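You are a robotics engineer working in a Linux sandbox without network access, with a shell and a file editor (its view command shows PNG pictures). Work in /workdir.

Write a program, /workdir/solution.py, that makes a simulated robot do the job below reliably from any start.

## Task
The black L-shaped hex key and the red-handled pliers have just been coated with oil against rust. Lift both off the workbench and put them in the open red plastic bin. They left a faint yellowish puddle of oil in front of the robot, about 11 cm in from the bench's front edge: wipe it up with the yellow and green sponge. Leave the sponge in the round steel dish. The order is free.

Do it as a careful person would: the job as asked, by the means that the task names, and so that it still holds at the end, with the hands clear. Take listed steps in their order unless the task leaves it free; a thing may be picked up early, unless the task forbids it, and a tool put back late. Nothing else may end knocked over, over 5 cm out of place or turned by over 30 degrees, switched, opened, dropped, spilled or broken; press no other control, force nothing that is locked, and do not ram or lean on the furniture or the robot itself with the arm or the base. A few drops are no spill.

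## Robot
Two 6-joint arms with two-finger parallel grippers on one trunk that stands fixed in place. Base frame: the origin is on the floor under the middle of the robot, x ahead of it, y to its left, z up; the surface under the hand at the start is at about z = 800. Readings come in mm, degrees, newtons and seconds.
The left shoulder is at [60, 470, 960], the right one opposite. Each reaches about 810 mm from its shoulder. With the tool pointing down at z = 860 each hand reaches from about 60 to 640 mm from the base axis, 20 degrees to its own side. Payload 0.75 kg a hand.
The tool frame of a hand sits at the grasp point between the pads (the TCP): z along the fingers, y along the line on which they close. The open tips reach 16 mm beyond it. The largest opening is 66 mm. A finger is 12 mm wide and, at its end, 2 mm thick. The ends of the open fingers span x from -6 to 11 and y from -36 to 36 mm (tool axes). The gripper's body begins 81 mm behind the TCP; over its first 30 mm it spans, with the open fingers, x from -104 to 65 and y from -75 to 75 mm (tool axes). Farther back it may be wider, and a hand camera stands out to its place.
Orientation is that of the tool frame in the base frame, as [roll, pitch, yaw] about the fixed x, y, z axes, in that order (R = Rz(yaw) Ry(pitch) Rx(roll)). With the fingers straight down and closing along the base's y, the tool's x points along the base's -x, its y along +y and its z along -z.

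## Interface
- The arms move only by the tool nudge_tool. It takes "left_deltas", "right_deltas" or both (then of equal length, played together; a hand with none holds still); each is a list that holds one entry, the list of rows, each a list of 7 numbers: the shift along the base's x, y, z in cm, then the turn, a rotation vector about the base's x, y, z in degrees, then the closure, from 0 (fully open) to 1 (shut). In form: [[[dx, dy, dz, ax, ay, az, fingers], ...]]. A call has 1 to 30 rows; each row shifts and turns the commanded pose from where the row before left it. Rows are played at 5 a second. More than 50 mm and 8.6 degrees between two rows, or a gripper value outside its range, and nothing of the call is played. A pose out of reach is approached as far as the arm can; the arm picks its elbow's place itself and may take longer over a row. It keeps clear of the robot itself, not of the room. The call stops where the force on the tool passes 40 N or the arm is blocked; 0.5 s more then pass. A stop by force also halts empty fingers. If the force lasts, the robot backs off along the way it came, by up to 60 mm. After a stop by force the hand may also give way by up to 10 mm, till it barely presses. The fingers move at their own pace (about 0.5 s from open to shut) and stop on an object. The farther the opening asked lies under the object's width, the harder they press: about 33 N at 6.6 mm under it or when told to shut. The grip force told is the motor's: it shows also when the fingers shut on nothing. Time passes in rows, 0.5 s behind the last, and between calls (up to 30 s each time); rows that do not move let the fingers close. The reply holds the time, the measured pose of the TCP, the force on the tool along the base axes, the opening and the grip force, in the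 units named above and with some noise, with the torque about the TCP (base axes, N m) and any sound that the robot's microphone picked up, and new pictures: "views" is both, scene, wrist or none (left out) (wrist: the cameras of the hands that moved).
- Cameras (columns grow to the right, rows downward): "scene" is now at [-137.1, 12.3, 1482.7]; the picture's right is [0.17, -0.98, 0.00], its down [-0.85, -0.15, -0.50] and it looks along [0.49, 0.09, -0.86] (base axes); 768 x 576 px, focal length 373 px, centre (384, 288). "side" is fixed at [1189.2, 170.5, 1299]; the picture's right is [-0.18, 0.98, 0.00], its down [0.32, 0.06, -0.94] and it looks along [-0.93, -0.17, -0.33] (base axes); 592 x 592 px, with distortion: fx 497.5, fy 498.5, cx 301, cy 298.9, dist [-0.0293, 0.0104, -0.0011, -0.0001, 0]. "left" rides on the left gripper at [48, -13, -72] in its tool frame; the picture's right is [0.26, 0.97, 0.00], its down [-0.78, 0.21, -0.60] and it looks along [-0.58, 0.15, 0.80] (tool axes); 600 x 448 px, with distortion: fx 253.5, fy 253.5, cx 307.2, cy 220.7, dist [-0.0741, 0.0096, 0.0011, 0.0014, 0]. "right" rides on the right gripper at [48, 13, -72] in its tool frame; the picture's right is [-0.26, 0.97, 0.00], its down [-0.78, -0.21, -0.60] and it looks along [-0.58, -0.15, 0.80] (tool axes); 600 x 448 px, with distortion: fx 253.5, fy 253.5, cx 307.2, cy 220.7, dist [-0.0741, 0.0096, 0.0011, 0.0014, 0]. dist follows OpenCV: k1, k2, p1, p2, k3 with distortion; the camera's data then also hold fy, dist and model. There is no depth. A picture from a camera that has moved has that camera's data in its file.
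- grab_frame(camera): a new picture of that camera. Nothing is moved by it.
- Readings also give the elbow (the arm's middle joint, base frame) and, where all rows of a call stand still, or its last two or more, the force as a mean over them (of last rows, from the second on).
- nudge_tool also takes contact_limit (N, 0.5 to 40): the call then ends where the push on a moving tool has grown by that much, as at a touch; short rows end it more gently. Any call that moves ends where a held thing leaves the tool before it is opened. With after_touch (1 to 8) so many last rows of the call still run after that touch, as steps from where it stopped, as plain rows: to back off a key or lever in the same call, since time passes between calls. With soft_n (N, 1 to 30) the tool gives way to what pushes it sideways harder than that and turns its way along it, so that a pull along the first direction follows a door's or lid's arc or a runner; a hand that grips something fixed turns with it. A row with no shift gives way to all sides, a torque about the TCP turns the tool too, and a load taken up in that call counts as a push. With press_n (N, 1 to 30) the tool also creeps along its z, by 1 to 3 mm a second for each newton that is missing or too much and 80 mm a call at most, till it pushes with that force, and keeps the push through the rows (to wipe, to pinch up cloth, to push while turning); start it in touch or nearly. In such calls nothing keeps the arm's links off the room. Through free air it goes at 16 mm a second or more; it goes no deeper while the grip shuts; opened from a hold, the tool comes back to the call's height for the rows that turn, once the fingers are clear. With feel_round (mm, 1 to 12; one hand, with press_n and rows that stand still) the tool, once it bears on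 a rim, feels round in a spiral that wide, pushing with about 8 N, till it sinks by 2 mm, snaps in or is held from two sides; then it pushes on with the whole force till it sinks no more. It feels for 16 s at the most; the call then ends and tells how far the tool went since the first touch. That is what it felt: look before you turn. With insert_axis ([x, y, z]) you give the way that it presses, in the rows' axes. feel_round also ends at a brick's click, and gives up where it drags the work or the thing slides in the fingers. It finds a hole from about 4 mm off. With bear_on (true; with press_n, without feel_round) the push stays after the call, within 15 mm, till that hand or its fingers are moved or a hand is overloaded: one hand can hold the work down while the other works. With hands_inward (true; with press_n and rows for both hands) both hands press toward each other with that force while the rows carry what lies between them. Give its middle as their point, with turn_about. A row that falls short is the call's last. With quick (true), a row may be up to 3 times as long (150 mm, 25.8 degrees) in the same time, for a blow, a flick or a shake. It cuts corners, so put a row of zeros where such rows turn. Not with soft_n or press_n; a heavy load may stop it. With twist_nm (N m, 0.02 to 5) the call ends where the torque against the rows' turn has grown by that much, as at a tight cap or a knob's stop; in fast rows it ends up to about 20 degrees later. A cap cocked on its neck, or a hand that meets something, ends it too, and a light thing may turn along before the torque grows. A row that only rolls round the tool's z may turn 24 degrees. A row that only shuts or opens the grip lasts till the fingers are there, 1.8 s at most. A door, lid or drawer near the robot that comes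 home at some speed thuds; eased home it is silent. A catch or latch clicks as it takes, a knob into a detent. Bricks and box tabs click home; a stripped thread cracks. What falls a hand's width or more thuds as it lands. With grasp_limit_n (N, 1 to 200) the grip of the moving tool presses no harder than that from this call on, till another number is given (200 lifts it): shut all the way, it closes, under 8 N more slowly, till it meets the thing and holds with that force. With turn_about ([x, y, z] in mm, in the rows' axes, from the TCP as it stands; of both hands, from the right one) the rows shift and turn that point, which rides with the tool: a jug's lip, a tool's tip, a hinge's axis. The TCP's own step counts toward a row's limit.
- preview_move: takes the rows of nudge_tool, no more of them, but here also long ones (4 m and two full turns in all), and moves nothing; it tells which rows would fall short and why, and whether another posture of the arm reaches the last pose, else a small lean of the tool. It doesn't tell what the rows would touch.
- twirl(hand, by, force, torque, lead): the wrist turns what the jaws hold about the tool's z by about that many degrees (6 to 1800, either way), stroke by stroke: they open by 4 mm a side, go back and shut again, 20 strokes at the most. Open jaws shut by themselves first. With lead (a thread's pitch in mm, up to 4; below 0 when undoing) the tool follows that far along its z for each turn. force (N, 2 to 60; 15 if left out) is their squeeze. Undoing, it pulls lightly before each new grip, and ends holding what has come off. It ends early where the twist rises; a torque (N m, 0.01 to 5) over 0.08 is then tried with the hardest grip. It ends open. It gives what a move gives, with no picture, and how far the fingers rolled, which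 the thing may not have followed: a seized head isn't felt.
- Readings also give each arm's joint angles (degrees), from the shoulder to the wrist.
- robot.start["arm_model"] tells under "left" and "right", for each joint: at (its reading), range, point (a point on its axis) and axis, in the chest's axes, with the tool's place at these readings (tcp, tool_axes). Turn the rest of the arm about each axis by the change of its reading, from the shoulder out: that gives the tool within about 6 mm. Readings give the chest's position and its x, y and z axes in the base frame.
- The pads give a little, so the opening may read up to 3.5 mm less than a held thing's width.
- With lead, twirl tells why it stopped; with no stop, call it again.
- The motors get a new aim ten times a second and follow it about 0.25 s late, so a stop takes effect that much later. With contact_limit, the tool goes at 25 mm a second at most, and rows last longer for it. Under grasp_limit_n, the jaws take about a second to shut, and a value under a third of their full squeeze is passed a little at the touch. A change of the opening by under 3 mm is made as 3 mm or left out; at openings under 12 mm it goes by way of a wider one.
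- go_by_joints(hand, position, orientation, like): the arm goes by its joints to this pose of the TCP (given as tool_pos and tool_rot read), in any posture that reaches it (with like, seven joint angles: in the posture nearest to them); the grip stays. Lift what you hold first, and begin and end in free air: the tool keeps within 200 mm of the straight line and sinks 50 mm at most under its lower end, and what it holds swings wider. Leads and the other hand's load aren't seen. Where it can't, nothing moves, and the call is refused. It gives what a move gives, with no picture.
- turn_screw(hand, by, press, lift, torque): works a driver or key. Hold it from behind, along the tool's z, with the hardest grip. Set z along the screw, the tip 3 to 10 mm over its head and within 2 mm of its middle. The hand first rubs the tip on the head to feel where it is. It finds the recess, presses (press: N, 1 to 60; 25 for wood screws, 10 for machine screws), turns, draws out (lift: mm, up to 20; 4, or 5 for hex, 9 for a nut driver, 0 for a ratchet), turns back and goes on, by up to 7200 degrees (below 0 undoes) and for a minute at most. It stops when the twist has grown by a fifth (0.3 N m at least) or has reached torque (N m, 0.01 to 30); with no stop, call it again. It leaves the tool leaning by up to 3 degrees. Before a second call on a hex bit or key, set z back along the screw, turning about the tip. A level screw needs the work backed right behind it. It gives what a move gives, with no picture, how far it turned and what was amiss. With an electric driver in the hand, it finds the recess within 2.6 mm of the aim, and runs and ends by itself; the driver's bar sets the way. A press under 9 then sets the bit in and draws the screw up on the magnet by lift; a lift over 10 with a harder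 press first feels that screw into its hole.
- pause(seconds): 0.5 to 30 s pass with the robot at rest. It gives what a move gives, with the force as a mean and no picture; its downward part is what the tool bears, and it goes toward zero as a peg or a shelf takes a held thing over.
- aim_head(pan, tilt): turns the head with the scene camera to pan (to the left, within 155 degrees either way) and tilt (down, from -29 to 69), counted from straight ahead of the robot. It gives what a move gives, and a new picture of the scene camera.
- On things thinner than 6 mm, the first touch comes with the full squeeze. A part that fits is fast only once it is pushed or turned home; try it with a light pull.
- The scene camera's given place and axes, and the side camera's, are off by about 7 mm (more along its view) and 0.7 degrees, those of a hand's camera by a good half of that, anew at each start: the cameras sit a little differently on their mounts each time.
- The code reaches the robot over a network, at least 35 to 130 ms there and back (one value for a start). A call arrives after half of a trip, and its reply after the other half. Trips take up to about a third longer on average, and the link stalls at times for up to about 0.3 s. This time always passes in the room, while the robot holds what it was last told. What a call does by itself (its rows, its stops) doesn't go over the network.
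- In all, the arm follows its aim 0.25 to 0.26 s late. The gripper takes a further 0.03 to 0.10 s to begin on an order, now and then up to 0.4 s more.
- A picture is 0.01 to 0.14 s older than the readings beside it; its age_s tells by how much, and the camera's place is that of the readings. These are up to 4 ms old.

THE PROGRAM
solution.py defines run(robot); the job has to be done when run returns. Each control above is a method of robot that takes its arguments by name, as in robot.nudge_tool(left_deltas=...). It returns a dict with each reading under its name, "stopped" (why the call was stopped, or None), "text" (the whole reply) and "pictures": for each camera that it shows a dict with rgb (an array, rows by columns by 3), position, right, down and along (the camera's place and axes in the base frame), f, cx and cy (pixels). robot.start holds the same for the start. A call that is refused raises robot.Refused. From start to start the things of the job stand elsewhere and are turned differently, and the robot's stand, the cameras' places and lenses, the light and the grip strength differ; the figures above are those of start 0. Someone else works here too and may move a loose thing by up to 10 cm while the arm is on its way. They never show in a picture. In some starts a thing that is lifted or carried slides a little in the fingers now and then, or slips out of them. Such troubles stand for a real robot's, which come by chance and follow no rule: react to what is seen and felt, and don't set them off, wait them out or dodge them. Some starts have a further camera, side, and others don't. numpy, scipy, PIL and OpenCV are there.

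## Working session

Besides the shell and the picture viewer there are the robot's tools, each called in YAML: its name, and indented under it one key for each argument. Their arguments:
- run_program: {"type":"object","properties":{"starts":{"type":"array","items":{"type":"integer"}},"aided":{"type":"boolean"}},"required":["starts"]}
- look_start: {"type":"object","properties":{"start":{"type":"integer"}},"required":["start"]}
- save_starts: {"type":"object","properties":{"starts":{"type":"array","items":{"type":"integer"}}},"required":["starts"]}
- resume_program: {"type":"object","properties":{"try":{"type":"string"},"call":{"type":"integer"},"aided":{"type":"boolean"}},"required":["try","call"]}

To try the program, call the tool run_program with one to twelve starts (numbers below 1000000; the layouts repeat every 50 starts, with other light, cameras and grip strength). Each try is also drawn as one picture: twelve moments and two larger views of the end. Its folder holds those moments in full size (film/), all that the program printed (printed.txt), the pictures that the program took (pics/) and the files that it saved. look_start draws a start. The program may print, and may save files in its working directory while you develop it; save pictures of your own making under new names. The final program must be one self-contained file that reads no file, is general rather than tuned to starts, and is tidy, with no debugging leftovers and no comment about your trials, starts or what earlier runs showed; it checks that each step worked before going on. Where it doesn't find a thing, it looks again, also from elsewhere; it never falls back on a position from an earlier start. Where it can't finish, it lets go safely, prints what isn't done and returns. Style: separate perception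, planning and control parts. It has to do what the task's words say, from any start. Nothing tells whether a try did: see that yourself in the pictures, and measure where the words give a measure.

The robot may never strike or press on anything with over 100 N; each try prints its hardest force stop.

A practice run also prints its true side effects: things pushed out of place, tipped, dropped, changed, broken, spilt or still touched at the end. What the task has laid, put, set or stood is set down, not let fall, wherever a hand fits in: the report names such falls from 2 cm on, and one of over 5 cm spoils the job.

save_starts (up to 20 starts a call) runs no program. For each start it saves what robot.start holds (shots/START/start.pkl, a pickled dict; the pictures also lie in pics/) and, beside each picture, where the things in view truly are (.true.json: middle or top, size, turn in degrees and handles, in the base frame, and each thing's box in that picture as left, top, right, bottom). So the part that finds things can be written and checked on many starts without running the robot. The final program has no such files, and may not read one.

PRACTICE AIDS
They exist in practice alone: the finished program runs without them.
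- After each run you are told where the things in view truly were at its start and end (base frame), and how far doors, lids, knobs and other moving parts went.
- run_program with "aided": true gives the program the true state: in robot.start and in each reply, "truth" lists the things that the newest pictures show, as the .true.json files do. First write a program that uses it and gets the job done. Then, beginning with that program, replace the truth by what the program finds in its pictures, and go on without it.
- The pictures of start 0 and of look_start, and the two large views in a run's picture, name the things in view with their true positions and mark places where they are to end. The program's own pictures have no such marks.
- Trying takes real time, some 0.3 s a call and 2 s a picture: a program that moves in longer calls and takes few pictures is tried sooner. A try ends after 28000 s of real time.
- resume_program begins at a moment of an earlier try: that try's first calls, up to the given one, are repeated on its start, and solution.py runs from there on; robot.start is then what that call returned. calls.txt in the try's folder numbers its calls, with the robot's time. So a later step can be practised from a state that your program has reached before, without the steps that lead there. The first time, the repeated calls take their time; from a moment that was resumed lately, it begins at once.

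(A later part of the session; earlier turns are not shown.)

```bash
cd /workdir; cat src/a_models.py src/b_perception.py
```

```text
"""Put the oiled hex key and pliers in the bin, wipe up the oil, leave the sponge in the dish.

Lengths are in mm and angles in radians. The working frame is the base frame as the head
camera sees it: every hand picture is registered to the wood grain in the head's picture,
which tells where the hand really is.

Parts: models (shapes), perception, planning, control, and the job itself.
"""
from contextlib import suppress
from dataclasses import dataclass, replace
from functools import cached_property, lru_cache
from itertools import product

import cv2
import numpy as np
from scipy.ndimage import map_coordinates
from scipy.optimize import least_squares, minimize
from scipy.spatial import ConvexHull
from scipy.spatial.transform import Rotation

DEG = np.pi / 180


# ======================================================================================
# Models: the bench, the things and the hand
# ======================================================================================

BENCH = 800.0
PLATFORM_EDGE, PLATFORM_HEIGHT = 175.0, 40.0            # what the arms are mounted on
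ZONE_MIDDLE, ZONE_HALF = (450.0, 0.0), (250.0, 560.0)   # where things are looked for


def spin(angle):
    c, s = np.cos(angle), np.sin(angle)
    return np.array([[c, -s], [s, c]])


def wrap(angle):
    return (angle + np.pi) % (2 * np.pi) - np.pi


def turned(rotvec):
    return Rotation.from_rotvec(rotvec).as_matrix()


def span(low, high, step):
    return np.linspace(low, high, int(np.ceil(abs(high - low) / step)) + 1)


def corners(xs, ys, zs):
    return np.array(list(product(xs, ys, zs)), float)


def at_height(xy, height):
    return np.concatenate([xy, np.full(xy.shape[:-1] + (1,), BENCH + height)], -1)


def ramp(value, zero, one):
    return np.clip((value - zero) / (one - zero), 0, 1)


def to_strokes(points, strokes):
    """Signed distance from 2-D points to round-ended strokes (start, end, radius)."""
    distances = []
    for start, end, radius in strokes:
        way = np.subtract(end, start)
        along = np.clip((points - start) @ way / (way @ way), 0, 1)
        distances.append(np.linalg.norm(points - start - along[..., None] * way, axis=-1) - radius)
    return np.min(distances, axis=0)


def to_rectangle(points, half, rounding=0.0):
    out = np.abs(points) - np.array(half) + rounding
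    return np.linalg.norm(np.maximum(out, 0), axis=-1) + np.minimum(out.max(-1), 0) - rounding


def both_sides(strokes):
    return strokes + [((a[0], -a[1]), (b[0], -b[1]), r) for a, b, r in strokes]


PLIERS_GRIPS = both_sides([((-98, 20.5), (-68, 21), 6.3), ((-68, 21), (-40, 19.5), 6.3),
                           ((-40, 19.5), (-7, 14.5), 6.8)])
PLIERS_STEEL = both_sides([((0, 13), (18, 7), 3.5), ((24, 4), (52, 4), 8), ((52, 3), (68, 0), 5)])
PLIERS_HINGE, PLIERS_SPREAD = 31.0, 25 * DEG
KEY_ARMS = [((0, 0), (106, 0), 4.2), ((0, 0), (0, 33), 4.2)]
DISH_RADIUS, DISH_FLOOR_RADIUS = 75.0, 61.0
SPONGE_HALF = (45.0, 30.0)
BIN_HALF, BIN_WALL, BIN_HEIGHT, BIN_LIP, BIN_LIP_HALF = (117.5, 74.5), 4.0, 125.0, 68.0, 62.0
BIN_FLOOR, DISH_FLOOR = 4.0, 14.0


def spread_out(points, angle):
    """Points of the pliers with the two halves turned apart about the hinge by the angle."""
    if not angle:
        return points
    x, y = points[..., 0] - PLIERS_HINGE, points[..., 1]
    bearing = np.maximum(np.arctan2(np.abs(y), np.abs(x)) + angle / 2, 0)
    ways = np.stack([np.sign(x) * np.cos(bearing), np.sign(y) * np.sin(bearing)], -1)
    return ways * np.hypot(x, y)[..., None] + (PLIERS_HINGE, 0)


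@dataclass(frozen=True)
class Kind:
    """A kind of thing, in its own frame, and the flat mark by which it is recognised."""
    name: str
    outline: object          # signed distance to its footprint
    height: float
    radius: float
    colour: str
    mark: object             # signed distance to the part that has this colour
    mark_height: float
    least_match: float
    rim: float = 6.0         # width of the band round the mark that must not have the colour
    symmetry: float = 2 * np.pi
    handed: bool = False
    hinged: bool = False
    hollow: float = np.inf   # deeper than this inside, the mark may be covered


KEY = Kind("hex key", lambda p: to_strokes(p, KEY_ARMS), 9, 112, "thin dark",
           lambda p: to_strokes(p, KEY_ARMS), 4.5, 0.48, handed=True)
PLIERS = Kind("pliers", lambda p: to_strokes(p, PLIERS_GRIPS + PLIERS_STEEL), 17, 112, "red",
              lambda p: to_strokes(p, PLIERS_GRIPS), 8, 0.3, hinged=True)
PLIERS_HEAD = replace(PLIERS, colour="steel", mark=lambda p: to_strokes(p, PLIERS_STEEL))   # for a red ground
SPONGE = Kind("sponge", lambda p: to_rectangle(p, SPONGE_HALF, 6), 32, 55, "green",
              lambda p: to_rectangle(p, SPONGE_HALF, 6), 31, 0.35, symmetry=np.pi)
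DISH = Kind("dish", lambda p: np.linalg.norm(p, axis=-1) - DISH_RADIUS, 42, 76, "steel",
            lambda p: np.linalg.norm(p, axis=-1) - DISH_RADIUS + 1, 42, 0.5, rim=10, symmetry=0, hollow=20)
BIN = Kind("bin", lambda p: to_rectangle(p, BIN_HALF), BIN_HEIGHT, 140, "red", None, 0, 0.5, symmetry=np.pi)


@dataclass(frozen=True)
class Thing:
    """A thing where it was seen; side is -1 for the hex key lying on its other face."""
    kind: Kind
    x: float
    y: float
    yaw: float
    side: int = 1
    floor: float = 0.0       # height of what it lies on
    spread: float = 0.0      # how far the pliers are open
    match: float = 1.0       # how well its visible part fits, up to 1
    visible: float = 1.0     # share of it that was in view

    @property
    def xy(self):
        return np.array([self.x, self.y])

    def world(self, local):
        return spread_out(np.asarray(local, float) * [1, self.side], self.spread) @ spin(self.yaw).T + self.xy

    def local(self, points):
        return spread_out((np.asarray(points)[..., :2] - self.xy) @ spin(self.yaw), -self.spread) * [1, self.side]

    def distance(self, points):
        return self.kind.outline(self.local(points))

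    def solids(self):
        """The thing as convex point sets."""
        if self.kind is BIN:
            faces = bin_faces()
            return np.dstack([self.world(faces[..., :2]), BENCH + faces[..., 2]])
        edge = self.world(footprint(self.kind))
        return [np.vstack([at_height(edge, self.floor + height) for height in (0, self.kind.height)])]

    def heights(self, points):
        """How high the thing stands over the bench at these points; both ends of the bin count as high."""
        depth = -self.distance(points)
        if self.kind is BIN:
            return (depth > 0) * np.maximum(BIN_FLOOR, BIN_HEIGHT * ramp(depth, 2 * BIN_WALL, BIN_WALL))
        if self.kind is DISH:
            return (depth > 0) * np.maximum(DISH_FLOOR, DISH.height * ramp(depth, DISH_RADIUS - DISH_FLOOR_RADIUS, 4))
        return (depth > 0) * self.kind.height

    def shift_from(self, other):
        """The farthest that any part of the thing lies from where it does in other."""
        turn = self.kind.symmetry
        angle = abs((self.yaw - other.yaw + turn / 2) % turn - turn / 2) if turn else 0.0
        angle += abs(self.spread - other.spread) / 2
        flipped = 60.0 * (self.side != other.side)
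        return np.linalg.norm(self.xy - other.xy) + angle * self.kind.radius + flipped


@lru_cache(None)
def footprint(kind, step=7.0):
    """Points along the edge of a thing's footprint."""
    axis = span(-kind.radius, kind.radius, 1.0)
    points = np.stack(np.meshgrid(axis, axis), -1).reshape(-1, 2)
    edge = points[np.abs(kind.outline(points)) < 0.6]
    return edge[np.unique(np.round(edge / step), axis=0, return_index=True)[1]]


def bin_faces():
    """The bin's floor and walls as quadrilaterals; its low end is at +x."""
    (a, b), top, lip, gap = np.array(BIN_HALF) - 1, BIN_HEIGHT, BIN_LIP, BIN_LIP_HALF
    c, d = a - 3, b - 2
    faces = [[(-c, -d, 0), (c, -d, 0), (c, d, 0), (-c, d, 0)],
             [(-c, -d, 0), (-c, d, 0), (-a, b, top), (-a, -b, top)],
             [(c, -d, 0), (c, d, 0), (a, b, lip), (a, -b, lip)]]
    for s in (-1, 1):
        faces += [[(-c, s * d, 0), (c, s * d, 0), (a, s * b, top), (-a, s * b, top)],
                  [(a, s * gap, lip), (a, s * b, lip), (a, s * b, top), (a, s * gap, top)]]
    return np.array(faces, float)


MAX_OPENING = 66.0
TIP = np.array([4.0, 0.0, 16.0])   # between the fingertips, in the tool frame
WRIST = 199.7                      # from the wrist joint to the TCP
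TOOL_DOWN = np.diag([-1.0, 1.0, -1.0])
# Cross-sections of a finger: z, least x, greatest x, thickness.
FINGER = [(16, -1, 9, 2), (-10, -10, 16, 11), (-35, -19, 23, 23), (-52, -25, 30, 27), (-77, -19, 22, 27)]
# Outline of the left hand's open fingertips as its camera sees them; the right is its mirror image.
TIP_OUTLINE = np.array([[(11.5, -43.0, 0.6), (9.2, -33.3, 16), (-0.6, -33.2, 16), (-2.0, -33, -21.7)],
                        [(11.5, 44.5, -5.9), (8.4, 33.0, 16), (-0.9, 32.7, 16), (-5.1, 33, -2.5)]])


def finger_parts(opening):
    parts = []
    for s in (-1, 1):
        rings = [corners((x0, x1), (s * opening / 2, s * (opening / 2 + t)), (z,)) for z, x0, x1, t in FINGER]
        parts += [np.vstack(pair) for pair in zip(rings, rings[1:])]
    return parts


def body_parts(sign):
    """Rail, plate, motor, the two camera housings and the wrist, as convex point sets."""
    return [corners((-18, 18), (-76, 76), (-100, -77)),
            np.vstack([corners((-32, 32), (-30, 30), (-101, -97)), corners((-18, 18), (-76, 76), (-101,))]),
            corners((-64, 20), (-16, 16), (-135, -114)),
            corners((20, 65), (-27 * sign, -2 * sign), (-96, -71)),
            np.vstack([corners((x,), (-23, 23), (z,))
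                       for x, z in ((-107, -96), (-119, -122), (-75, -141), (-62, -116))]),
            corners((-34, 34), (-34, 34), (-235, -140))]


def skin(part, step=8.0):
    """Points all over the surface of a convex part."""
    points = []
    for a, b, c in part[ConvexHull(part).simplices]:
        n = int(max(np.linalg.norm(a - b), np.linalg.norm(b - c), np.linalg.norm(c - a)) / step * 2) + 1
        points += [a + (b - a) * i / n + (c - a) * j / n for i in range(n + 1) for j in range(n + 1 - i)]
    points = np.vstack([part, points])
    keep = np.unique(np.round(points / step), axis=0, return_index=True)[1]
    return np.vstack([part, points[keep]])


@lru_cache(None)
def hand_points(sign, opening):
    """Points on the side of the hand that faces the bench, measured from between the tips."""
    points = [skin(part) for part in finger_parts(opening)]
    for part in body_parts(sign):
        surface = skin(part)
        points += [part, surface[surface[:, 2] > part[:, 2].max() - 26]]
    points = np.vstack(points) - TIP
    return points[np.unique(np.round(points / 5), axis=0, return_index=True)[1]]


def orientation(pose):
    """A pose is x, y, z of the point between the fingertips, the yaw, and the lean about x and y."""
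    return turned([pose[4], pose[5], 0]) @ turned([0, 0, pose[3]]) @ TOOL_DOWN


def as_pose(tip, tool):
    lean = np.cross([0, 0, 1], -tool[:, 2]) / np.sinc(np.arccos(np.clip(-tool[2, 2], -1, 1)) / np.pi)
    upright = turned(-lean) @ tool @ TOOL_DOWN
    return np.r_[tip, np.arctan2(upright[1, 0], upright[0, 0]), lean[:2]]


def at_level(pose, z):
    return np.r_[pose[:2], z, pose[3:]]


REACH, WRIST_ROLL = 585.0, 160 * DEG   # shoulder to wrist; yaw either way from straight out


@dataclass(frozen=True)
class Arm:
    name: str
    sign: int

    @property
    def shoulder(self):
        return np.array([60.0, 470.0 * self.sign, 960.0])

    @property
    def other(self):
        return RIGHT if self is LEFT else LEFT

    @property
    def parking(self):
        return np.array([265.0, 380.0 * self.sign, BENCH + 280, -25 * DEG * self.sign, 0, 0])

    def wrist(self, tips, tool):
        """The wrist joint as seen from the shoulder."""
        return tips - tool @ (TIP + (0, 0, WRIST)) - self.shoulder

    def unwound(self, pose):
        """The pose with its yaw counted the way that the wrist can roll."""
        x, y, _ = self.wrist(pose[:3], orientation(pose))
        outward = np.arctan2(y, x)
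        return np.r_[pose[:3], outward + wrap(pose[3] - outward), pose[4:]]

    def within_reach(self, pose):
        """The pose, leaning as far as it must to be reached."""
        pose = np.array(pose)
        for _ in range(8):
            wrist = self.wrist(pose[:3], orientation(pose))
            excess = np.clip(np.linalg.norm(wrist) - REACH, 0, 25)
            pose[4:] += excess / WRIST * np.array([wrist[1], -wrist[0]]) / np.linalg.norm(wrist[:2])
        return pose


LEFT, RIGHT = Arm("left", 1), Arm("right", -1)
# ======================================================================================
# Perception
# ======================================================================================

class Grid:
    """A raster on the bench; rows run along x and columns along y."""

    def __init__(self, middle, half, step):
        half = np.broadcast_to(half, 2)
        self.step = step
        self.origin = np.array(middle[:2], float) - half
        self.shape = tuple(int(2 * h / step) + 1 for h in half)

    def xy(self, index):
        return self.origin + np.asarray(index) * self.step

    def index(self, xy):
        return (np.asarray(xy)[..., :2] - self.origin) / self.step

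    @cached_property
    def points(self):
        return self.xy(np.moveaxis(np.indices(self.shape), 0, -1))


def disc(radius):
    size = 2 * int(round(radius)) + 1
    return cv2.getStructuringElement(cv2.MORPH_ELLIPSE, (size, size))


def blur(image, sigma):
    rows, columns = np.broadcast_to(sigma, 2)
    return cv2.GaussianBlur(image.astype(np.float32), (0, 0), sigmaX=float(columns), sigmaY=float(rows))


def masked_blur(image, mask, sigma):
    return blur(image * mask, sigma) / (blur(mask, sigma) + 1e-4)


def climb(score, start, steps, tolerance=0.02):
    """The nearest maximum of score."""
    start, steps = np.array(start, float), np.array(steps, float)
    simplex = np.vstack([np.zeros(len(start)), np.eye(len(start))])
    found = minimize(lambda x: -score(start + x * steps), simplex[0], method="Nelder-Mead",
                     options={"initial_simplex": simplex, "xatol": tolerance, "fatol": 1e-3})
    return start + found.x * steps


class View:
    """A picture with its camera. Tones are log(R/G), log(B/G) and log(G), less the wood's."""

    def __init__(self, picture, wood_tone=None):
        self.rgb = np.ascontiguousarray(picture["rgb"])
        self.position = np.array(picture["position"], float)
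        axes = np.array([picture["right"], picture["down"], picture["along"]]).T
        self.axes = Rotation.from_matrix(axes).as_matrix()
        self.focal = np.array([picture["f"], picture.get("fy", picture["f"])])
        self.centre = np.array([picture["cx"], picture["cy"]])
        self.distortion = picture.get("dist")
        self.clear = np.ones(self.rgb.shape[:2], np.float32)
< truncated lines 373-432 >
...shows
    contrast = np.sqrt(masked_blur(grain * grain, shows, 20 / grid.step)) + 0.01
    return np.clip(grain / contrast, -2, 2).astype(np.float32), shows.astype(np.float32)


def match_patches(grain, shows, reference, reference_shows, reach, size=26):
    """For patches of grain: their places, their places in the reference, and the likeness."""
    padded, matches = np.pad(reference, reach), []
    for i, j in product(*(range(0, n - size, size // 2) for n in grain.shape)):
        patch, mask = grain[i:i + size, j:j + size], shows[i:i + size, j:j + size]
        if mask.mean() < 0.5 or reference_shows[i:i + size, j:j + size].mean() < 0.5:
            continue
        area = padded[i:i + size + 2 * reach, j:j + size + 2 * reach]
        energy = np.maximum(cv2.matchTemplate(area * area, mask, cv2.TM_CCORR), 0.2 * size * size)
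        like = cv2.matchTemplate(area, patch, cv2.TM_CCORR) / np.sqrt((patch * patch).sum() * energy + 1e-6)
        u, v = np.unravel_index(like.argmax(), like.shape)
        if like[u, v] > 0.3 and 0 < u < 2 * reach and 0 < v < 2 * reach:
            fine = [(a - c) / (2 * (a - 2 * b + c) - 1e-9) for a, b, c in (like[u - 1:u + 2, v], like[u, v - 1:v + 2])]
            place = np.argwhere(mask).mean(0) + (i, j)
            matches.append([*place, *(place + (u - reach, v - reach) + fine), like[u, v]])
    matches = np.array(matches).reshape(-1, 5)
    return matches[:, :2], matches[:, 2:4], matches[:, 4]


def register(view, reference, doubt, doubt_angle):
    """Corrects the view's camera so that its wood grain lies on the reference's. False if it can't."""
    position, axes = view.position, view.axes
    height = position[2] - BENCH
    grid = Grid(position + axes[:, 2] * height * 0.6, min(300, 1.3 * height + 40), 2.0)
    known = wood_grain(reference, grid, 1.5)
    change, agree = np.zeros(6), np.zeros(0, bool)
    for reach, scales in ((2 * doubt + 2 * doubt_angle * height, (12, 6, 3)), (12, (4, 2)), (6, (1.5,))):
        here, there, likeness = match_patches(*wood_grain(view, grid, 2.2), *known, int(reach / grid.step))
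        if len(here) < 10:
            agree = np.zeros(0, bool)
            break
        rays = (at_height(grid.xy(here), 0) - view.position) @ view.axes @ axes.T

        def misses(x):
            start, ways = position + x[:3], rays @ turned(x[3:]).T
            return start[:2] + ways[:, :2] * ((BENCH - start[2]) / ways[:, 2:]) - grid.xy(there)

        def residuals(x, scale):
            miss = misses(x)
            square = (miss * miss).sum(1) + 1e-9
            weight = 2 * likeness * np.sqrt(np.log1p(square / scale ** 2) / square)
            return np.r_[(miss * weight[:, None]).ravel(), x[:3] / doubt, x[3:] / doubt_angle]

        for scale in scales:
            change = least_squares(residuals, change, args=(scale,), method="lm", max_nfev=200,
                                   x_scale=[5, 5, 5, 0.03, 0.03, 0.03]).x
        view.position, view.axes = position + change[:3], turned(change[3:]) @ axes
        agree = (np.linalg.norm(misses(change), axis=1) < 2.5) & (likeness > 0.55)
    if agree.sum() >= 14 and agree.mean() > 0.55:
        return True
    view.position, view.axes = position, axes
    return False


def camera_offset(view, tcp, tool, sign):
    """How far a hand's camera sits from its nominal place (tool axes), by the open fingertips.

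    Returns the offset and how crisply the fingertips showed."""
    outline = TIP_OUTLINE * [1, sign, 1]
    share = np.linspace(0.1, 0.9, 9)[:, None]
    bright = np.log(blur(view.rgb.max(2), 0.8) + 10)

    def contrast(image, offset):
        pixels = view.project((outline - offset) @ tool.T + tcp)
        starts, ways = pixels[:, :-1, None], np.diff(pixels, axis=1)[:, :, None]
        outward = ways[..., ::-1] * [1, -1] / np.linalg.norm(ways, axis=-1, keepdims=True)
        outward *= 1.5 * sign * np.array([1, -1])[:, None, None, None]
        outer, inner = (map_coordinates(image, np.moveaxis(starts + ways * share + s * outward, -1, 0)[::-1], order=1)
                        for s in (1, -1))
        return np.clip(outer - inner, -1, 1.5).mean()

    soft = blur(bright, 2)
    offset = max(corners(span(-9, 9, 1.5), span(-7.5, 7.5, 1.5), span(-9, 9, 3)), key=lambda o: contrast(soft, o))
    for image in (soft, bright):
        offset = climb(lambda o: contrast(image, o), offset, (1, 1, 1))
    return offset, contrast(bright, offset)


# ---- where the things are ------------------------------------------------------------

@lru_cache(None)
def template(kind, step):
    """Points in and round a thing's mark, with weights that sum to 1/2 and to -1/2."""
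    axis = span(-kind.radius - kind.rim, kind.radius + kind.rim, step)
    points = np.stack(np.meshgrid(axis, axis), -1).reshape(-1, 2)
    depth = kind.mark(points)
    inside, around = (depth < 0) & (depth > -kind.hollow), (depth > 0) & (depth < kind.rim)
    weights = inside / inside.sum() / 2 - around / around.sum() / 2
    return points[inside | around], weights[inside | around]


def evidence(view, kind, grid, floor):
    """From above: 1 where the mark's colour shows and -1 where another does; and what is in view."""
    height = floor + kind.mark_height
    clear = (view.from_above(view.clear, grid, height) > 0.99).astype(np.float32)
    if kind.colour == "thin dark":
        red_light = view.from_above(view.tones[..., 0] + view.tones[..., 2], grid, height)
        darker = cv2.morphologyEx(red_light, cv2.MORPH_BLACKHAT, disc(10 / grid.step))
        grey = view.from_above(view.colours["steel"], grid, height)
        off_platform = grid.points[..., 0] > PLATFORM_EDGE + 35
        has = (ramp(darker + 0.4 * grey, 0.3, 0.8) * off_platform).astype(np.float32)
    else:
        has = view.from_above(view.colours[kind.colour], grid, height)
    return (2 * has - 1) * clear, clear


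def refine(view, thing):
    """The best fit of a flat mark close to where the thing is thought to lie.

    What the part in view leaves open stays as it was."""
    kind = thing.kind
    grid = Grid(thing.xy, kind.radius + 40, 1.0)
    points, weights = template(kind, 1.5)
    sharp, seen = evidence(view, kind, grid, thing.floor)
    inside = weights > 0

    def placed(pose):
        return Thing(kind, *pose[:3], thing.side, thing.floor, np.clip(pose[3], 0, PLIERS_SPREAD) * kind.hinged)

    def fit(image, pose):
        cells = grid.index(placed(pose).world(points)).T
        has, shows = (map_coordinates(layer, cells, order=1) for layer in (image, seen))
        shares = [has[part].sum() / max(shows[part].sum(), 0.15 * part.sum()) for part in (inside, ~inside)]
        return (shares[0] - shares[1]) / 2, shows[inside].mean()

    def score(image, pose):
        return fit(image, pose)[0] - (placed(pose).shift_from(thing) / 80) ** 2 - 1e-3 * abs(pose[3] - thing.spread)

    pose = (thing.x, thing.y, thing.yaw, thing.spread)
    for image, step in ((blur(sharp, 2.5), 3), (blur(sharp, 0.8), 1)):
        pose = climb(lambda p: score(image, p), pose, (step, step, step * DEG, 2 * step * DEG), 0.05)
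    match, visible = fit(sharp, pose)
    return replace(placed(pose), match=match, visible=visible)


def find_flat(view, kind, middle=ZONE_MIDDLE, half=ZONE_HALF, floor=0.0):
    """The best fit of a flat mark anywhere in an area."""
    grid = Grid(middle, np.add(half, 40), 3.0)
    image, _ = evidence(view, kind, grid, floor)
    points, weights = template(kind, 1.5)
    size = 2 * int((kind.radius + kind.rim + 10) / grid.step) + 1
    peaks = []
    for yaw, side, spread in product(np.arange(0, kind.symmetry, 5 * DEG) if kind.symmetry else [0.0],
                                     (1, -1) if kind.handed else (1,),
                                     np.linspace(0, PLIERS_SPREAD, 4 if kind.hinged else 1)):
        shape, kernel = Thing(kind, 0, 0, yaw, side, floor, spread), np.zeros((size, size), np.float32)
        np.add.at(kernel, tuple(np.round(shape.world(points) / grid.step).astype(int).T + size // 2), weights)
        score = cv2.filter2D(image, -1, kernel, borderType=cv2.BORDER_CONSTANT)
        best = np.unravel_index(score.argmax(), score.shape)
        x, y = grid.xy(best)
        peaks.append((score[best], replace(shape, x=x, y=y)))
    rivals = []
    for _, thing in sorted(peaks, key=lambda peak: -peak[0]):
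        if len(rivals) < 3 and all(thing.shift_from(other) > 40 for other in rivals):
            rivals.append(thing)
    return max((refine(view, thing) for thing in rivals), key=lambda t: t.match * t.visible)


def find_bin(view):
    """The bin, by its red silhouette in a picture of the head camera; None if nothing is red."""
    grid = Grid(ZONE_MIDDLE, ZONE_HALF, 4.0)
    red = view.colours["red"]
    solid = cv2.morphologyEx((view.from_above(red * view.clear, grid, 62) > 0.5).astype(np.uint8),
                             cv2.MORPH_OPEN, disc(4))
    count, _, stats, middles = cv2.connectedComponentsWithStats(solid)
    if count < 2:
        return None
    middle = grid.xy(middles[1 + stats[1:, cv2.CC_STAT_AREA].argmax()][::-1])
    origin, size, zoom = view.project(at_height(middle, 62)).round() - 130, 260, 2
    to_window = np.array([[zoom, 0, -zoom * origin[0]], [0, zoom, -zoom * origin[1]]])
    clear, has = (cv2.warpAffine(image, to_window, (size * zoom,) * 2) for image in (view.clear, red))
    signed = (2 * has - 1) * clear

    def silhouette(pose):
        mask = np.zeros(signed.shape, np.uint8)
        for face in (view.project(Thing(BIN, *pose).solids()) - origin) * zoom:
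            cv2.fillConvexPoly(mask, np.round(face * 16).astype(np.int32), 1, shift=4)
        return mask

    def score(pose):
        mask = silhouette(pose)
        return cv2.mean(signed, mask)[0] * cv2.countNonZero(mask) / 1e3

    rough = [climb(score, (*middle, yaw), (15, 15, 10 * DEG), 0.15) for yaw in np.arange(0, 2 * np.pi, 45 * DEG)]
    best = max(rough, key=score)
    pose = max((climb(score, best + (0, 0, turn), (4, 4, 3 * DEG)) for turn in (0, np.pi)), key=score)
    mask = silhouette(pose) > 0
    return Thing(BIN, *pose, match=signed[mask].sum() / max(clear[mask].sum(), 1), visible=clear[mask].mean())


def convincing(thing):
    return thing is not None and thing.match * np.sqrt(thing.visible) > thing.kind.least_match


def track(view, known, middle=ZONE_MIDDLE, half=ZONE_HALF):
    """A known flat thing as this view shows it; known if its place isn't in view, None if it is gone."""
    near, other = refine(view, known), find_flat(view, known.kind, middle, half, known.floor)
    hidden = near.visible < 0.2
    if convincing(other) and other.shift_from(near) > 5 and (hidden or other.match > near.match + 0.1):
        return other
    return known if hidden else near if near.match > 0.7 * known.kind.least_match else None


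def follow_up(view, kind, known):
    """Where the thing is by the head camera: known as long as the view doesn't contradict it."""
    if known and kind is not BIN:
        seen = track(view, known)
    else:
        seen = find_bin(view) if kind is BIN else find_flat(view, kind)
        if not convincing(seen) or (known and seen.visible < 0.5):
            seen = known
    return known if known and seen and seen.shift_from(known) < 12 else seen


def shows_in_bin(view, kind, box):
    """Whether this view, from above, shows the tool lying in the bin."""
    seen = find_flat(view, PLIERS_HEAD if kind is PLIERS else kind, box.xy, 90, BIN_FLOOR + 2)
    return convincing(seen) and box.distance(seen.world((45, 0))) < -8


# ---- the oil -------------------------------------------------------------------------

OIL = Grid((430, 0), (230, 400), 2.0)
FAINTEST_OIL = 0.024


def widened(mask, by):
    return cv2.dilate(mask.astype(np.uint8), disc(by / OIL.step)) > 0


def oil_film(views, things):
    """How much yellower than the rest of its plank the bare bench is, and where that can be judged."""
    red, blue, light = np.moveaxis(np.mean([view.from_above(view.tones, OIL, 0) for view in views], axis=0), -1, 0)
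    bare = np.min([view.from_above(view.colours["wood"] * view.clear, OIL, 0) for view in views], axis=0) > 0.99
    for thing in things:
        bare &= thing.distance(OIL.points) > thing.kind.height / 6
    bare = cv2.erode(bare.astype(np.uint8), disc(1)) > 0
    bare &= masked_blur(light, bare, 3) > masked_blur(light, bare, 40) - 0.3    # not in shadow
    bare &= masked_blur(red, bare, 3) < masked_blur(red, bare, 40) + 0.025     # nor lit by something red
    blue, film = masked_blur(blue, bare, 1.2), np.zeros(OIL.shape)
    for _ in range(3):
        film = masked_blur(blue, bare & (film < 0.015), (2, 25)) - blue
    return cv2.morphologyEx(film * bare, cv2.MORPH_OPEN, disc(2)), bare


def find_puddle(film, sources):
    """The strongest patch of film by the places of the things that dripped, and how strong it is."""
    nearness = np.max([ramp(thing.distance(OIL.points), 120, 20) for thing in sources], axis=0)
    peak = np.unravel_index((blur(film, 8) * nearness).argmax(), OIL.shape)
    distance = np.linalg.norm(OIL.points - OIL.xy(peak), axis=-1)
    strength = np.percentile(film[distance < 20], 75)
    oily = ((film > 0.4 * strength) & (distance < 70)) | (distance < 20)
    _, labels = cv2.connectedComponents(widened(oily, 6).astype(np.uint8))
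    return labels == labels[peak], strength


def oil_left(film, puddle, strength):
    """Where film still shows in and round the puddle; specks don't count."""
    oily = (film > max(0.35 * strength, FAINTEST_OIL)) & widened(puddle, 15)
    return cv2.morphologyEx(oily.astype(np.uint8), cv2.MORPH_OPEN, disc(2)) > 0


# ---- the bench and what else stands on it --------------------------------------------

GROUND = Grid((450, 0), (500, 900), 2.0)


def map_ground(view):
    """Where the bench top is, and the most that can stand on it, from all that isn't wood."""
    coarse = Grid(GROUND.xy(np.array(GROUND.shape) // 2), (500, 900), 4.0)
    wood = view.colours["wood"] * view.clear
    seen = cv2.morphologyEx((view.from_above(wood, coarse, 0) > 0.5).astype(np.uint8), cv2.MORPH_OPEN, disc(3))
    _, labels, stats, _ = cv2.connectedComponentsWithStats(cv2.morphologyEx(seen, cv2.MORPH_CLOSE, disc(2)))
    hull = cv2.convexHull(cv2.findNonZero((labels == 1 + stats[1:, cv2.CC_STAT_AREA].argmax()).astype(np.uint8)))
    bench = cv2.fillConvexPoly(np.zeros(coarse.shape, np.uint8), hull, 1)
    other = (view.clear - wood) * (view.tones[..., 2] < 0.3)
    other = cv2.morphologyEx(cv2.morphologyEx(other, cv2.MORPH_OPEN, disc(2)), cv2.MORPH_CLOSE, disc(5))
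    standing = (cv2.erode(bench, disc(6)) > 0) | (coarse.points[..., 0] > ZONE_MIDDLE[0])
    heights = PLATFORM_HEIGHT * (coarse.points[..., 0] < PLATFORM_EDGE)
    for height in range(0, 300, 10):
        standing &= view.from_above(other, coarse, height) > 0.5
        heights += 10 * standing
    return [cv2.resize(image.astype(np.float32), GROUND.shape[::-1], interpolation=cv2.INTER_NEAREST)
            for image in (bench, heights)]
```

```bash
cd /workdir; sed -n 52,125p src/b_perception.py
```

```text
        self.rgb = np.ascontiguousarray(picture["rgb"])
        self.position = np.array(picture["position"], float)
        axes = np.array([picture["right"], picture["down"], picture["along"]]).T
        self.axes = Rotation.from_matrix(axes).as_matrix()
        self.focal = np.array([picture["f"], picture.get("fy", picture["f"])])
        self.centre = np.array([picture["cx"], picture["cy"]])
        self.distortion = picture.get("dist")
        self.clear = np.ones(self.rgb.shape[:2], np.float32)
        red, green, blue = np.moveaxis(np.log(blur(self.rgb, 0.6) + 4), -1, 0)
        tones = np.dstack([red - green, blue - green, green])
        self.wood_tone = self._wood_tone(tones, wood_tone)
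        self.tones = tones - self.wood_tone

    def _wood_tone(self, tones, earlier):
        grid = Grid(ZONE_MIDDLE, (170, 500), 4)
        samples = self.from_above(tones, grid, 0)[self.from_above(self.clear, grid, 0) > 0.99]
        tone = np.array([0.11, -0.38, 4.8], np.float32) if earlier is None else earlier
        windows = [(0.25, 0.22, 1.1), (0.1, 0.12, 0.6)] if earlier is None else [(0.08, 0.1, 0.6)]
        for window in windows:
            alike = samples[np.all(np.abs(samples - tone) < window, axis=1)]
            if len(alike) > 300:
                tone = np.median(alike, axis=0)
        return tone

    def project(self, points):
        seen = (points - self.position) @ self.axes
        x, y = np.moveaxis(np.clip(seen[..., :2] / np.maximum(seen[..., 2:], 1e-3), -2, 2), -1, 0)
        if self.distortion is not None:
            k1, k2, p1, p2, k3 = self.distortion
            r2 = x * x + y * y
            gain = 1 + r2 * (k1 + r2 * (k2 + r2 * k3))
            x, y = (x * gain + 2 * p1 * x * y + p2 * (r2 + 2 * x * x),
                    y * gain + p1 * (r2 + 2 * y * y) + 2 * p2 * x * y)
        return np.stack([x, y], -1) * self.focal + self.centre

    def from_above(self, image, grid, height):
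        """The image resampled on a level plane; zero outside the picture."""
        pixels = self.project(at_height(grid.points, height)).astype(np.float32)
        return cv2.remap(image, pixels[..., 0], pixels[..., 1], cv2.INTER_LINEAR)

    def sample(self, image, points):
        return map_coordinates(image, np.moveaxis(self.project(points), -1, 0)[::-1], order=1)

    def hide(self, parts, margin):
        """Marks what these convex parts cover as not in view."""
        covered = np.zeros(self.clear.shape, np.uint8)
        for part in parts:
            cv2.fillConvexPoly(covered, cv2.convexHull(self.project(part).round().astype(np.int32)), 1)
        self.clear[cv2.dilate(covered, disc(margin)) > 0] = 0

    @cached_property
    def colours(self):
        """For each colour, how surely each pixel has it."""
        u, v, light = np.moveaxis(self.tones, -1, 0)
        red, green = ramp(u, 0.14, 0.34), ramp(u, -0.2, -0.42) * ramp(v, 0.35, 0.25)
        grey = ramp(v, 0.08, 0.2) * ramp(np.abs(u + 0.1), 0.25, 0.15)
        wood = (np.abs(u) < 0.11) & (v < 0.13) & (v > -0.25) & (light > -0.85) & (light < 0.45)
        return {"red": red, "green": green, "steel": grey, "wood": wood.astype(np.float32)}


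# ---- where a hand's camera is --------------------------------------------------------

def wood_grain(view, grid, finest):
    """The bench's grain from above, at even contrast, and where it shows."""
    wood = cv2.morphologyEx(view.colours["wood"], cv2.MORPH_CLOSE, np.ones((2, 2), np.uint8))
    shows = view.from_above(cv2.erode(wood, np.ones((5, 5), np.uint8)) * view.clear, grid, 0) > 0.99
    light = view.from_above(view.tones[..., 2], grid, 0)
    grain = (masked_blur(light, shows, finest / grid.step) - masked_blur(light, shows, 9 / grid.step)) * shows
    contrast = np.sqrt(masked_blur(grain * grain, shows, 20 / grid.step)) + 0.01
    return np.clip(grain / contrast, -2, 2).astype(np.float32), shows.astype(np.float32)


def match_patches(grain, shows, reference, reference_shows, reach, size=26):
    """For patches of grain: their places, their places in the reference, and the likeness."""
```

```bash
cd /workdir; cat src/c_planning.py
```

```text
# ======================================================================================
# Planning
# ======================================================================================

class Terrain:
    """The heights over the bench that a hand and its load have to clear."""

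    def __init__(self, bench, clutter, things):
        self.bench, self.heights, self.wider = bench, clutter.copy(), {}
        for thing in things:
            low, high = (GROUND.index(thing.xy + way * thing.kind.radius).astype(int) for way in (-1, 1))
            window = tuple(slice(max(a, 0), b + 1) for a, b in zip(low, high))
            self.heights[window] += thing.heights(GROUND.points[window])

    @staticmethod
    def _under(image, points, places):
        stride = (GROUND.shape[1], 1)
        cells = np.round(GROUND.index(places)).astype(int) @ stride
        return image.take(cells[:, None] + np.round(points[:, :2] / GROUND.step).astype(int) @ stride, mode="clip")

    def lowest(self, points, places, margin):
        """How low the fingertips can go at each place, with these points about them staying clear."""
        if margin not in self.wider:
            heights = cv2.dilate(self.heights, disc(margin / GROUND.step))
            self.wider[margin] = heights + (heights > 25) * np.float32(margin / 2)
        return BENCH + (self._under(self.wider[margin], points, places) - points[:, 2].astype(np.float32)).max(1)

    def bears(self, points, places):
        return self._under(self.bench, points, places).all(1)


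@dataclass(frozen=True)
class Hold:
    """A part by which a thing may be held, in the thing's frame."""
    point: tuple
    cost: float
    openings: tuple            # of the fingers on the way in, each with its cost
    widths: tuple              # between which the fingers should come to rest
    release: float             # opening that lets it go
    rolls: tuple = (0,)
    direction: float = 0.0
    squeeze: float = 0.0       # opening that is asked for
    height: float = 0.0        # of the fingertips over the thing's underside
    most_spread: float = np.inf


KEY_HOLD = Hold((42, 0), 0, ((38, 0), (24, 1.5)), (5, 13), 22, (0, -8, 8, -16, 16))
SPONGE_HOLD = Hold((0, 0), 0, ((66, 0),), (20, 36), 66, squeeze=22, height=13)
HOLDS = {
    KEY: [replace(KEY_HOLD, point=(x, 0), cost=cost) for x, cost in ((42, 0), (28, 0.6), (58, 0.6), (75, 2.5))]
    + [replace(KEY_HOLD, point=(0, 22), cost=4, direction=np.pi / 2)],
    PLIERS: [Hold((-14, 0), 0, ((66, 0),), (38, 53), 58, (0, -4, 4), most_spread=8 * DEG),
             Hold((10, 0), 5, ((66, 0),), (20, 48), 54, (0, -4, 4))],
    SPONGE: [replace(SPONGE_HOLD, point=(x, 0), cost=cost) for x, cost in ((0, 0), (-12, 1), (12, 1))],
}


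@dataclass(frozen=True)
class Grip:
    """A way to hold a thing."""
    kind: Kind
    side: int
    hold: Hold
    turn: float
    lean: float        # about the line on which the fingers close
    roll: float
    opening: float

    def pose(self, thing):
        """The hand's pose that holds the thing so while it lies flat."""
        yaw = thing.yaw + self.turn
        corner = 5 * abs(np.sin(self.lean)) + self.opening / 2 * abs(np.sin(self.roll))
        height = thing.floor + max(self.hold.height, corner)
        return np.r_[thing.world(self.hold.point), BENCH + height, yaw, spin(yaw) @ (self.roll, self.lean)]

    def in_hand(self, local, height):
        """Points of the held thing in tool axes, measured from between the fingertips."""
        thing = Thing(self.kind, 0, 0, 0, self.side)
        pose = self.pose(thing)
        return (at_height(thing.world(local), height) - pose[:3]) @ orientation(pose)

    @cached_property
    def load(self):
        return np.vstack([self.in_hand(footprint(self.kind), height) for height in (0, self.kind.height)])

    def points(self, arm, loaded):
        if not loaded:
            return hand_points(arm.sign, self.opening)
        return np.vstack([self.load, hand_points(arm.sign, self.hold.release)])

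    def thing_at(self, pose):
        """Where the held thing lies if the hand lets go in this pose."""
        origin, ahead = self.in_hand([(0, 0), (1, 0)], 0) @ orientation(pose).T + pose[:3]
        return Thing(self.kind, *origin[:2], np.arctan2(*(ahead - origin)[1::-1]), self.side)


@dataclass(frozen=True)
class Plan:
    cost: float = np.inf
    pose: np.ndarray = None
    arm: Arm = None
    grip: Grip = None

    def __bool__(self):
        return bool(np.isfinite(self.cost))


def cheapest(plans):
    return min(plans, key=lambda plan: plan.cost, default=Plan())


def best_place(costs, pose, places, arm, grip):
    best = np.argmin(costs)
    return Plan(costs[best], np.r_[places[best], pose[2:]], arm, grip)


def strain(arm, pose, places):
    """The cost of stretching the arm and rolling the wrist to take this pose at each place."""
    wrist = arm.wrist(at_height(places, pose[2] - BENCH), orientation(pose))
    stretch = np.linalg.norm(wrist, axis=1)
    roll = np.abs(wrap(pose[3] - np.arctan2(wrist[:, 1], wrist[:, 0])))
    cost = 4 * ramp(stretch, REACH - 60, REACH) ** 2 + ramp(roll, 110 * DEG, WRIST_ROLL)
    return np.where((stretch <= REACH) & (stretch > 200) & (roll <= WRIST_ROLL), cost, np.inf)


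def effort(arm, pose, places, points, terrain):
    """Strain, and the cost of coming close to other things."""
    cost, points = strain(arm, pose, places), points @ orientation(pose).T
    open_places = np.flatnonzero(np.isfinite(cost))
    for margin, price in ((24, 0.5), (14, 1.5), (8, 4), (4, np.inf)):
        if len(open_places):
            open_places = open_places[terrain.lowest(points, places[open_places], margin) > pose[2] + 1.5]
            cost[open_places] += price
    return cost


def grips(thing):
    """The ways to hold a thing, each with the cost of its awkwardness."""
    for hold in HOLDS[thing.kind]:
        for (opening, narrow), half, lean, roll in product(hold.openings, (0, np.pi), range(-32, 33, 8), hold.rolls):
            cost = hold.cost + narrow + (lean / 18) ** 2 + 4 * (roll / max(*hold.rolls, 1)) ** 2
            if thing.spread <= hold.most_spread:
                yield cost, Grip(thing.kind, thing.side, hold, hold.direction + half, lean * DEG, roll * DEG, opening)


def plan_picks(arm, thing, terrain, count):
    """The best few ways, all unlike each other, for this arm to take the thing."""
    best = {}
    for cost, grip in grips(thing):
        pose = grip.pose(thing)
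        cost += effort(arm, pose, pose[None, :2], grip.points(arm, False), terrain)[0]
        manner = (grip.turn, grip.lean)
        best[manner] = cheapest([best.get(manner, Plan()), Plan(cost, pose, arm, grip)])
    return sorted(filter(None, best.values()), key=lambda plan: plan.cost)[:count]


def plan_drop(arm, grip, box, terrain):
    """Where in the bin to let go of a tool, as near to the floor as the hand can get."""
    places = box.world(Grid((0, 0), (48, 36), 6).points.reshape(-1, 2))
    hand, plans = grip.points(arm, True), []
    hand = hand[hand[:, 2] > -160]
    for turn, lean, roll in product(range(0, 360, 15), (0, -10, 10, -20, 20), (0, -8, 8)):
        yaw = box.yaw + turn * DEG
        pose = np.r_[box.xy, BENCH + BIN_HEIGHT, yaw, spin(yaw) @ (roll * DEG, lean * DEG)]
        tool = orientation(pose)
        load, points = grip.load @ tool.T, hand @ tool.T
        cost = strain(arm, pose, places) + (lean / 20) ** 2 + (roll / 8) ** 2
        fit = np.isfinite(cost)
        fit[fit] = terrain.lowest(load, places[fit], 8) < BENCH + 55
        if fit.any():
            levels = np.array([terrain.lowest(points, places[fit], margin) for margin in (4, 8, 14)])
            falls = levels + load[:, 2].mean() - grip.kind.height / 2 - BENCH - BIN_FLOOR
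            gap = levels[0] + load[:, 2].min() - BENCH - BIN_FLOOR
            cost = cost[fit] + (0.15, 0.1, 0.05) @ np.clip(falls, 8, 90) + 0.12 * gap
            cost[falls[0] > 35] = np.inf
            plans.append(best_place(cost, at_level(pose, levels[0, cost.argmin()]), places[fit], arm, grip))
    return cheapest(plans)


def plan_rest(arm, grip, terrain, near, receiver=None):
    """A free place on the bench to set a thing down, where the receiving arm can take it well."""
    shifts = Grid((380, 0), (160, 400), 20).points.reshape(-1, 2)
    takers = [(cost, way) for cost, way in grips(Thing(grip.kind, 0, 0, 0, grip.side))
              if cost < 1 and receiver]
    plans = []
    for yaw in np.arange(0, 2 * np.pi, 15 * DEG):
        thing = Thing(grip.kind, 0, 0, yaw, grip.side)
        pose = grip.pose(thing)
        places = shifts + pose[:2]
        cost = effort(arm, pose, places, grip.points(arm, True), terrain) + np.linalg.norm(places - near, axis=1) / 300
        cost[~terrain.bears(1.3 * grip.load @ orientation(pose).T, places)] = np.inf
        fit = np.isfinite(cost)
        if fit.any() and receiver:
            cost[fit] += np.min([extra + effort(receiver, way.pose(thing), shifts[fit] + way.pose(thing)[:2],
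                                                way.points(receiver, False), terrain) for extra, way in takers], axis=0)
        plans.append(best_place(cost, pose, places, arm, grip))
    return cheapest(plans)


def plan_delivery(arm, grip, box, terrain, near):
    """Into the bin or, if this arm can't do that well, to where the other arm can take over."""
    drop = plan_drop(arm, grip, box, terrain)
    if np.linalg.norm(box.xy - arm.shoulder[:2]) < np.linalg.norm(box.xy - arm.other.shoulder[:2]):
        return drop
    relay = plan_rest(arm, grip, terrain, near, arm.other)
    return cheapest([drop, replace(relay, cost=relay.cost + 16)])


def plan_stowing(tool, box, terrain):
    """The way to take a tool that gets it into the bin best."""
    return cheapest(replace(pick, cost=pick.cost + plan_delivery(arm, pick.grip, box, terrain, tool.xy).cost)
                    for arm in (LEFT, RIGHT) for pick in plan_picks(arm, tool, terrain, 5))


def plan_dish(arm, grip, dish, terrain):
    plans = []
    for yaw in np.arange(0, 2 * np.pi, 15 * DEG):
        pose = grip.pose(Thing(SPONGE, dish.x, dish.y, yaw, floor=DISH_FLOOR))
        points = hand_points(arm.sign, grip.hold.release)
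        plans.append(Plan(effort(arm, pose, pose[None, :2], points, terrain)[0], pose, arm, grip))
    return cheapest(plans)


def plan_wipe(arm, grip, oil, terrain):
    """Broadside strokes to and fro over the oily points; the plan's pose is the row of their ends."""
    plans, step, sinking = [], 8.0, 9.0
    points = np.vstack([grip.load, hand_points(arm.sign, grip.hold.squeeze) + (0, 0, sinking)])
    for yaw in np.arange(0, 2 * np.pi, 15 * DEG):
        sponge = Thing(SPONGE, *oil.mean(0), yaw)
        pose, local = grip.pose(sponge), sponge.local(oil)
        (left, near), (right, far) = local.min(0), local.max(0)
        inset = min(25, (right - left) / 2)
        ends, costs, rubbed = [], [], np.zeros(len(oil))
        for lane in span(left + inset, right - inset, 40):
            stops = np.array([(lane, y) for y in span(near - 25, far + 25, step)])
            places = sponge.world(stops + grip.hold.point)
            cost = effort(arm, pose, places, points, terrain)
            cost[~terrain.bears(0.6 * grip.load @ orientation(pose).T, places)] = np.inf
            runs = np.split(np.arange(len(stops)), np.flatnonzero(np.diff(cost < 5)) + 1)
            run = max(runs, key=lambda r: len(r) * (cost[r[0]] < 5))
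            if cost[run[0]] < 5 and len(run) > 3:
                ends.append([np.r_[places[i], pose[2:]] for i in (run[0], run[-1])])
                costs.append(cost[run].mean())
                rubbed += step * (to_rectangle(local[:, None] - stops[run], SPONGE_HALF) < -5).sum(1)
        if ends:
            plans.append(Plan(np.mean(costs) + 60 * (1 - ramp(rubbed, 0, 30).mean()), np.array(ends), arm, grip))
    return cheapest(plans)


def plan_sponging(sponge, oil, dish, terrain):
    """The way to take the sponge that serves best for the wiping, if any is due, and for the dish."""
    plans = []
    for arm in (LEFT, RIGHT):
        for pick in plan_picks(arm, sponge, terrain, 18):
            cost = pick.cost + plan_dish(arm, pick.grip, dish, terrain).cost
            if oil is not None and np.isfinite(cost):
                cost += plan_wipe(arm, pick.grip, oil, terrain).cost
            plans.append(replace(pick, cost=cost))
    return cheapest(plans)


def search_spots(box):
    """Places to look at from close by: in the bin, behind it, and then all over the bench."""
    by_bin = [box.xy, box.xy * (1 + 170 / np.linalg.norm(box.xy))] if box else []
    return by_bin + list(np.array([(500, 100), (480, -130), (330, -100), (500, -380), (300, -380), (330, 520)], float))


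def plan_viewpoint(spot):
    """The nearer arm, and a pose from which its camera looks down on the spot."""
    arm = LEFT if spot[1] > 0 else RIGHT
    outward = (spot - arm.shoulder[:2]) / np.linalg.norm(spot - arm.shoulder[:2])
    return arm, np.r_[spot - 50 * outward, BENCH + 190, np.arctan2(outward[1], outward[0]), 0, 0]


def plan_route(arm, start, goal, points, terrain, least):
    """Up, across at a level that clears everything on the way, and to over the goal."""
    start, goal = arm.unwound(start), arm.unwound(goal)
    count = int(max(np.linalg.norm(goal[:2] - start[:2]) / 25, np.abs(goal[3:] - start[3:]).max() / (10 * DEG))) + 2
    line, level = np.linspace(start, goal, count), least
    for _ in range(2):
        route = [arm.within_reach(at_level(pose, level)) for pose in line]
        level = max(least, 22 + max(terrain.lowest(points @ orientation(p).T, p[None, :2], 24)[0] for p in route))
    levels = np.maximum(level, np.linspace(start[2], level, count))
    return [arm.within_reach(at_level(pose, z)) for pose, z in zip(line, levels)]
```

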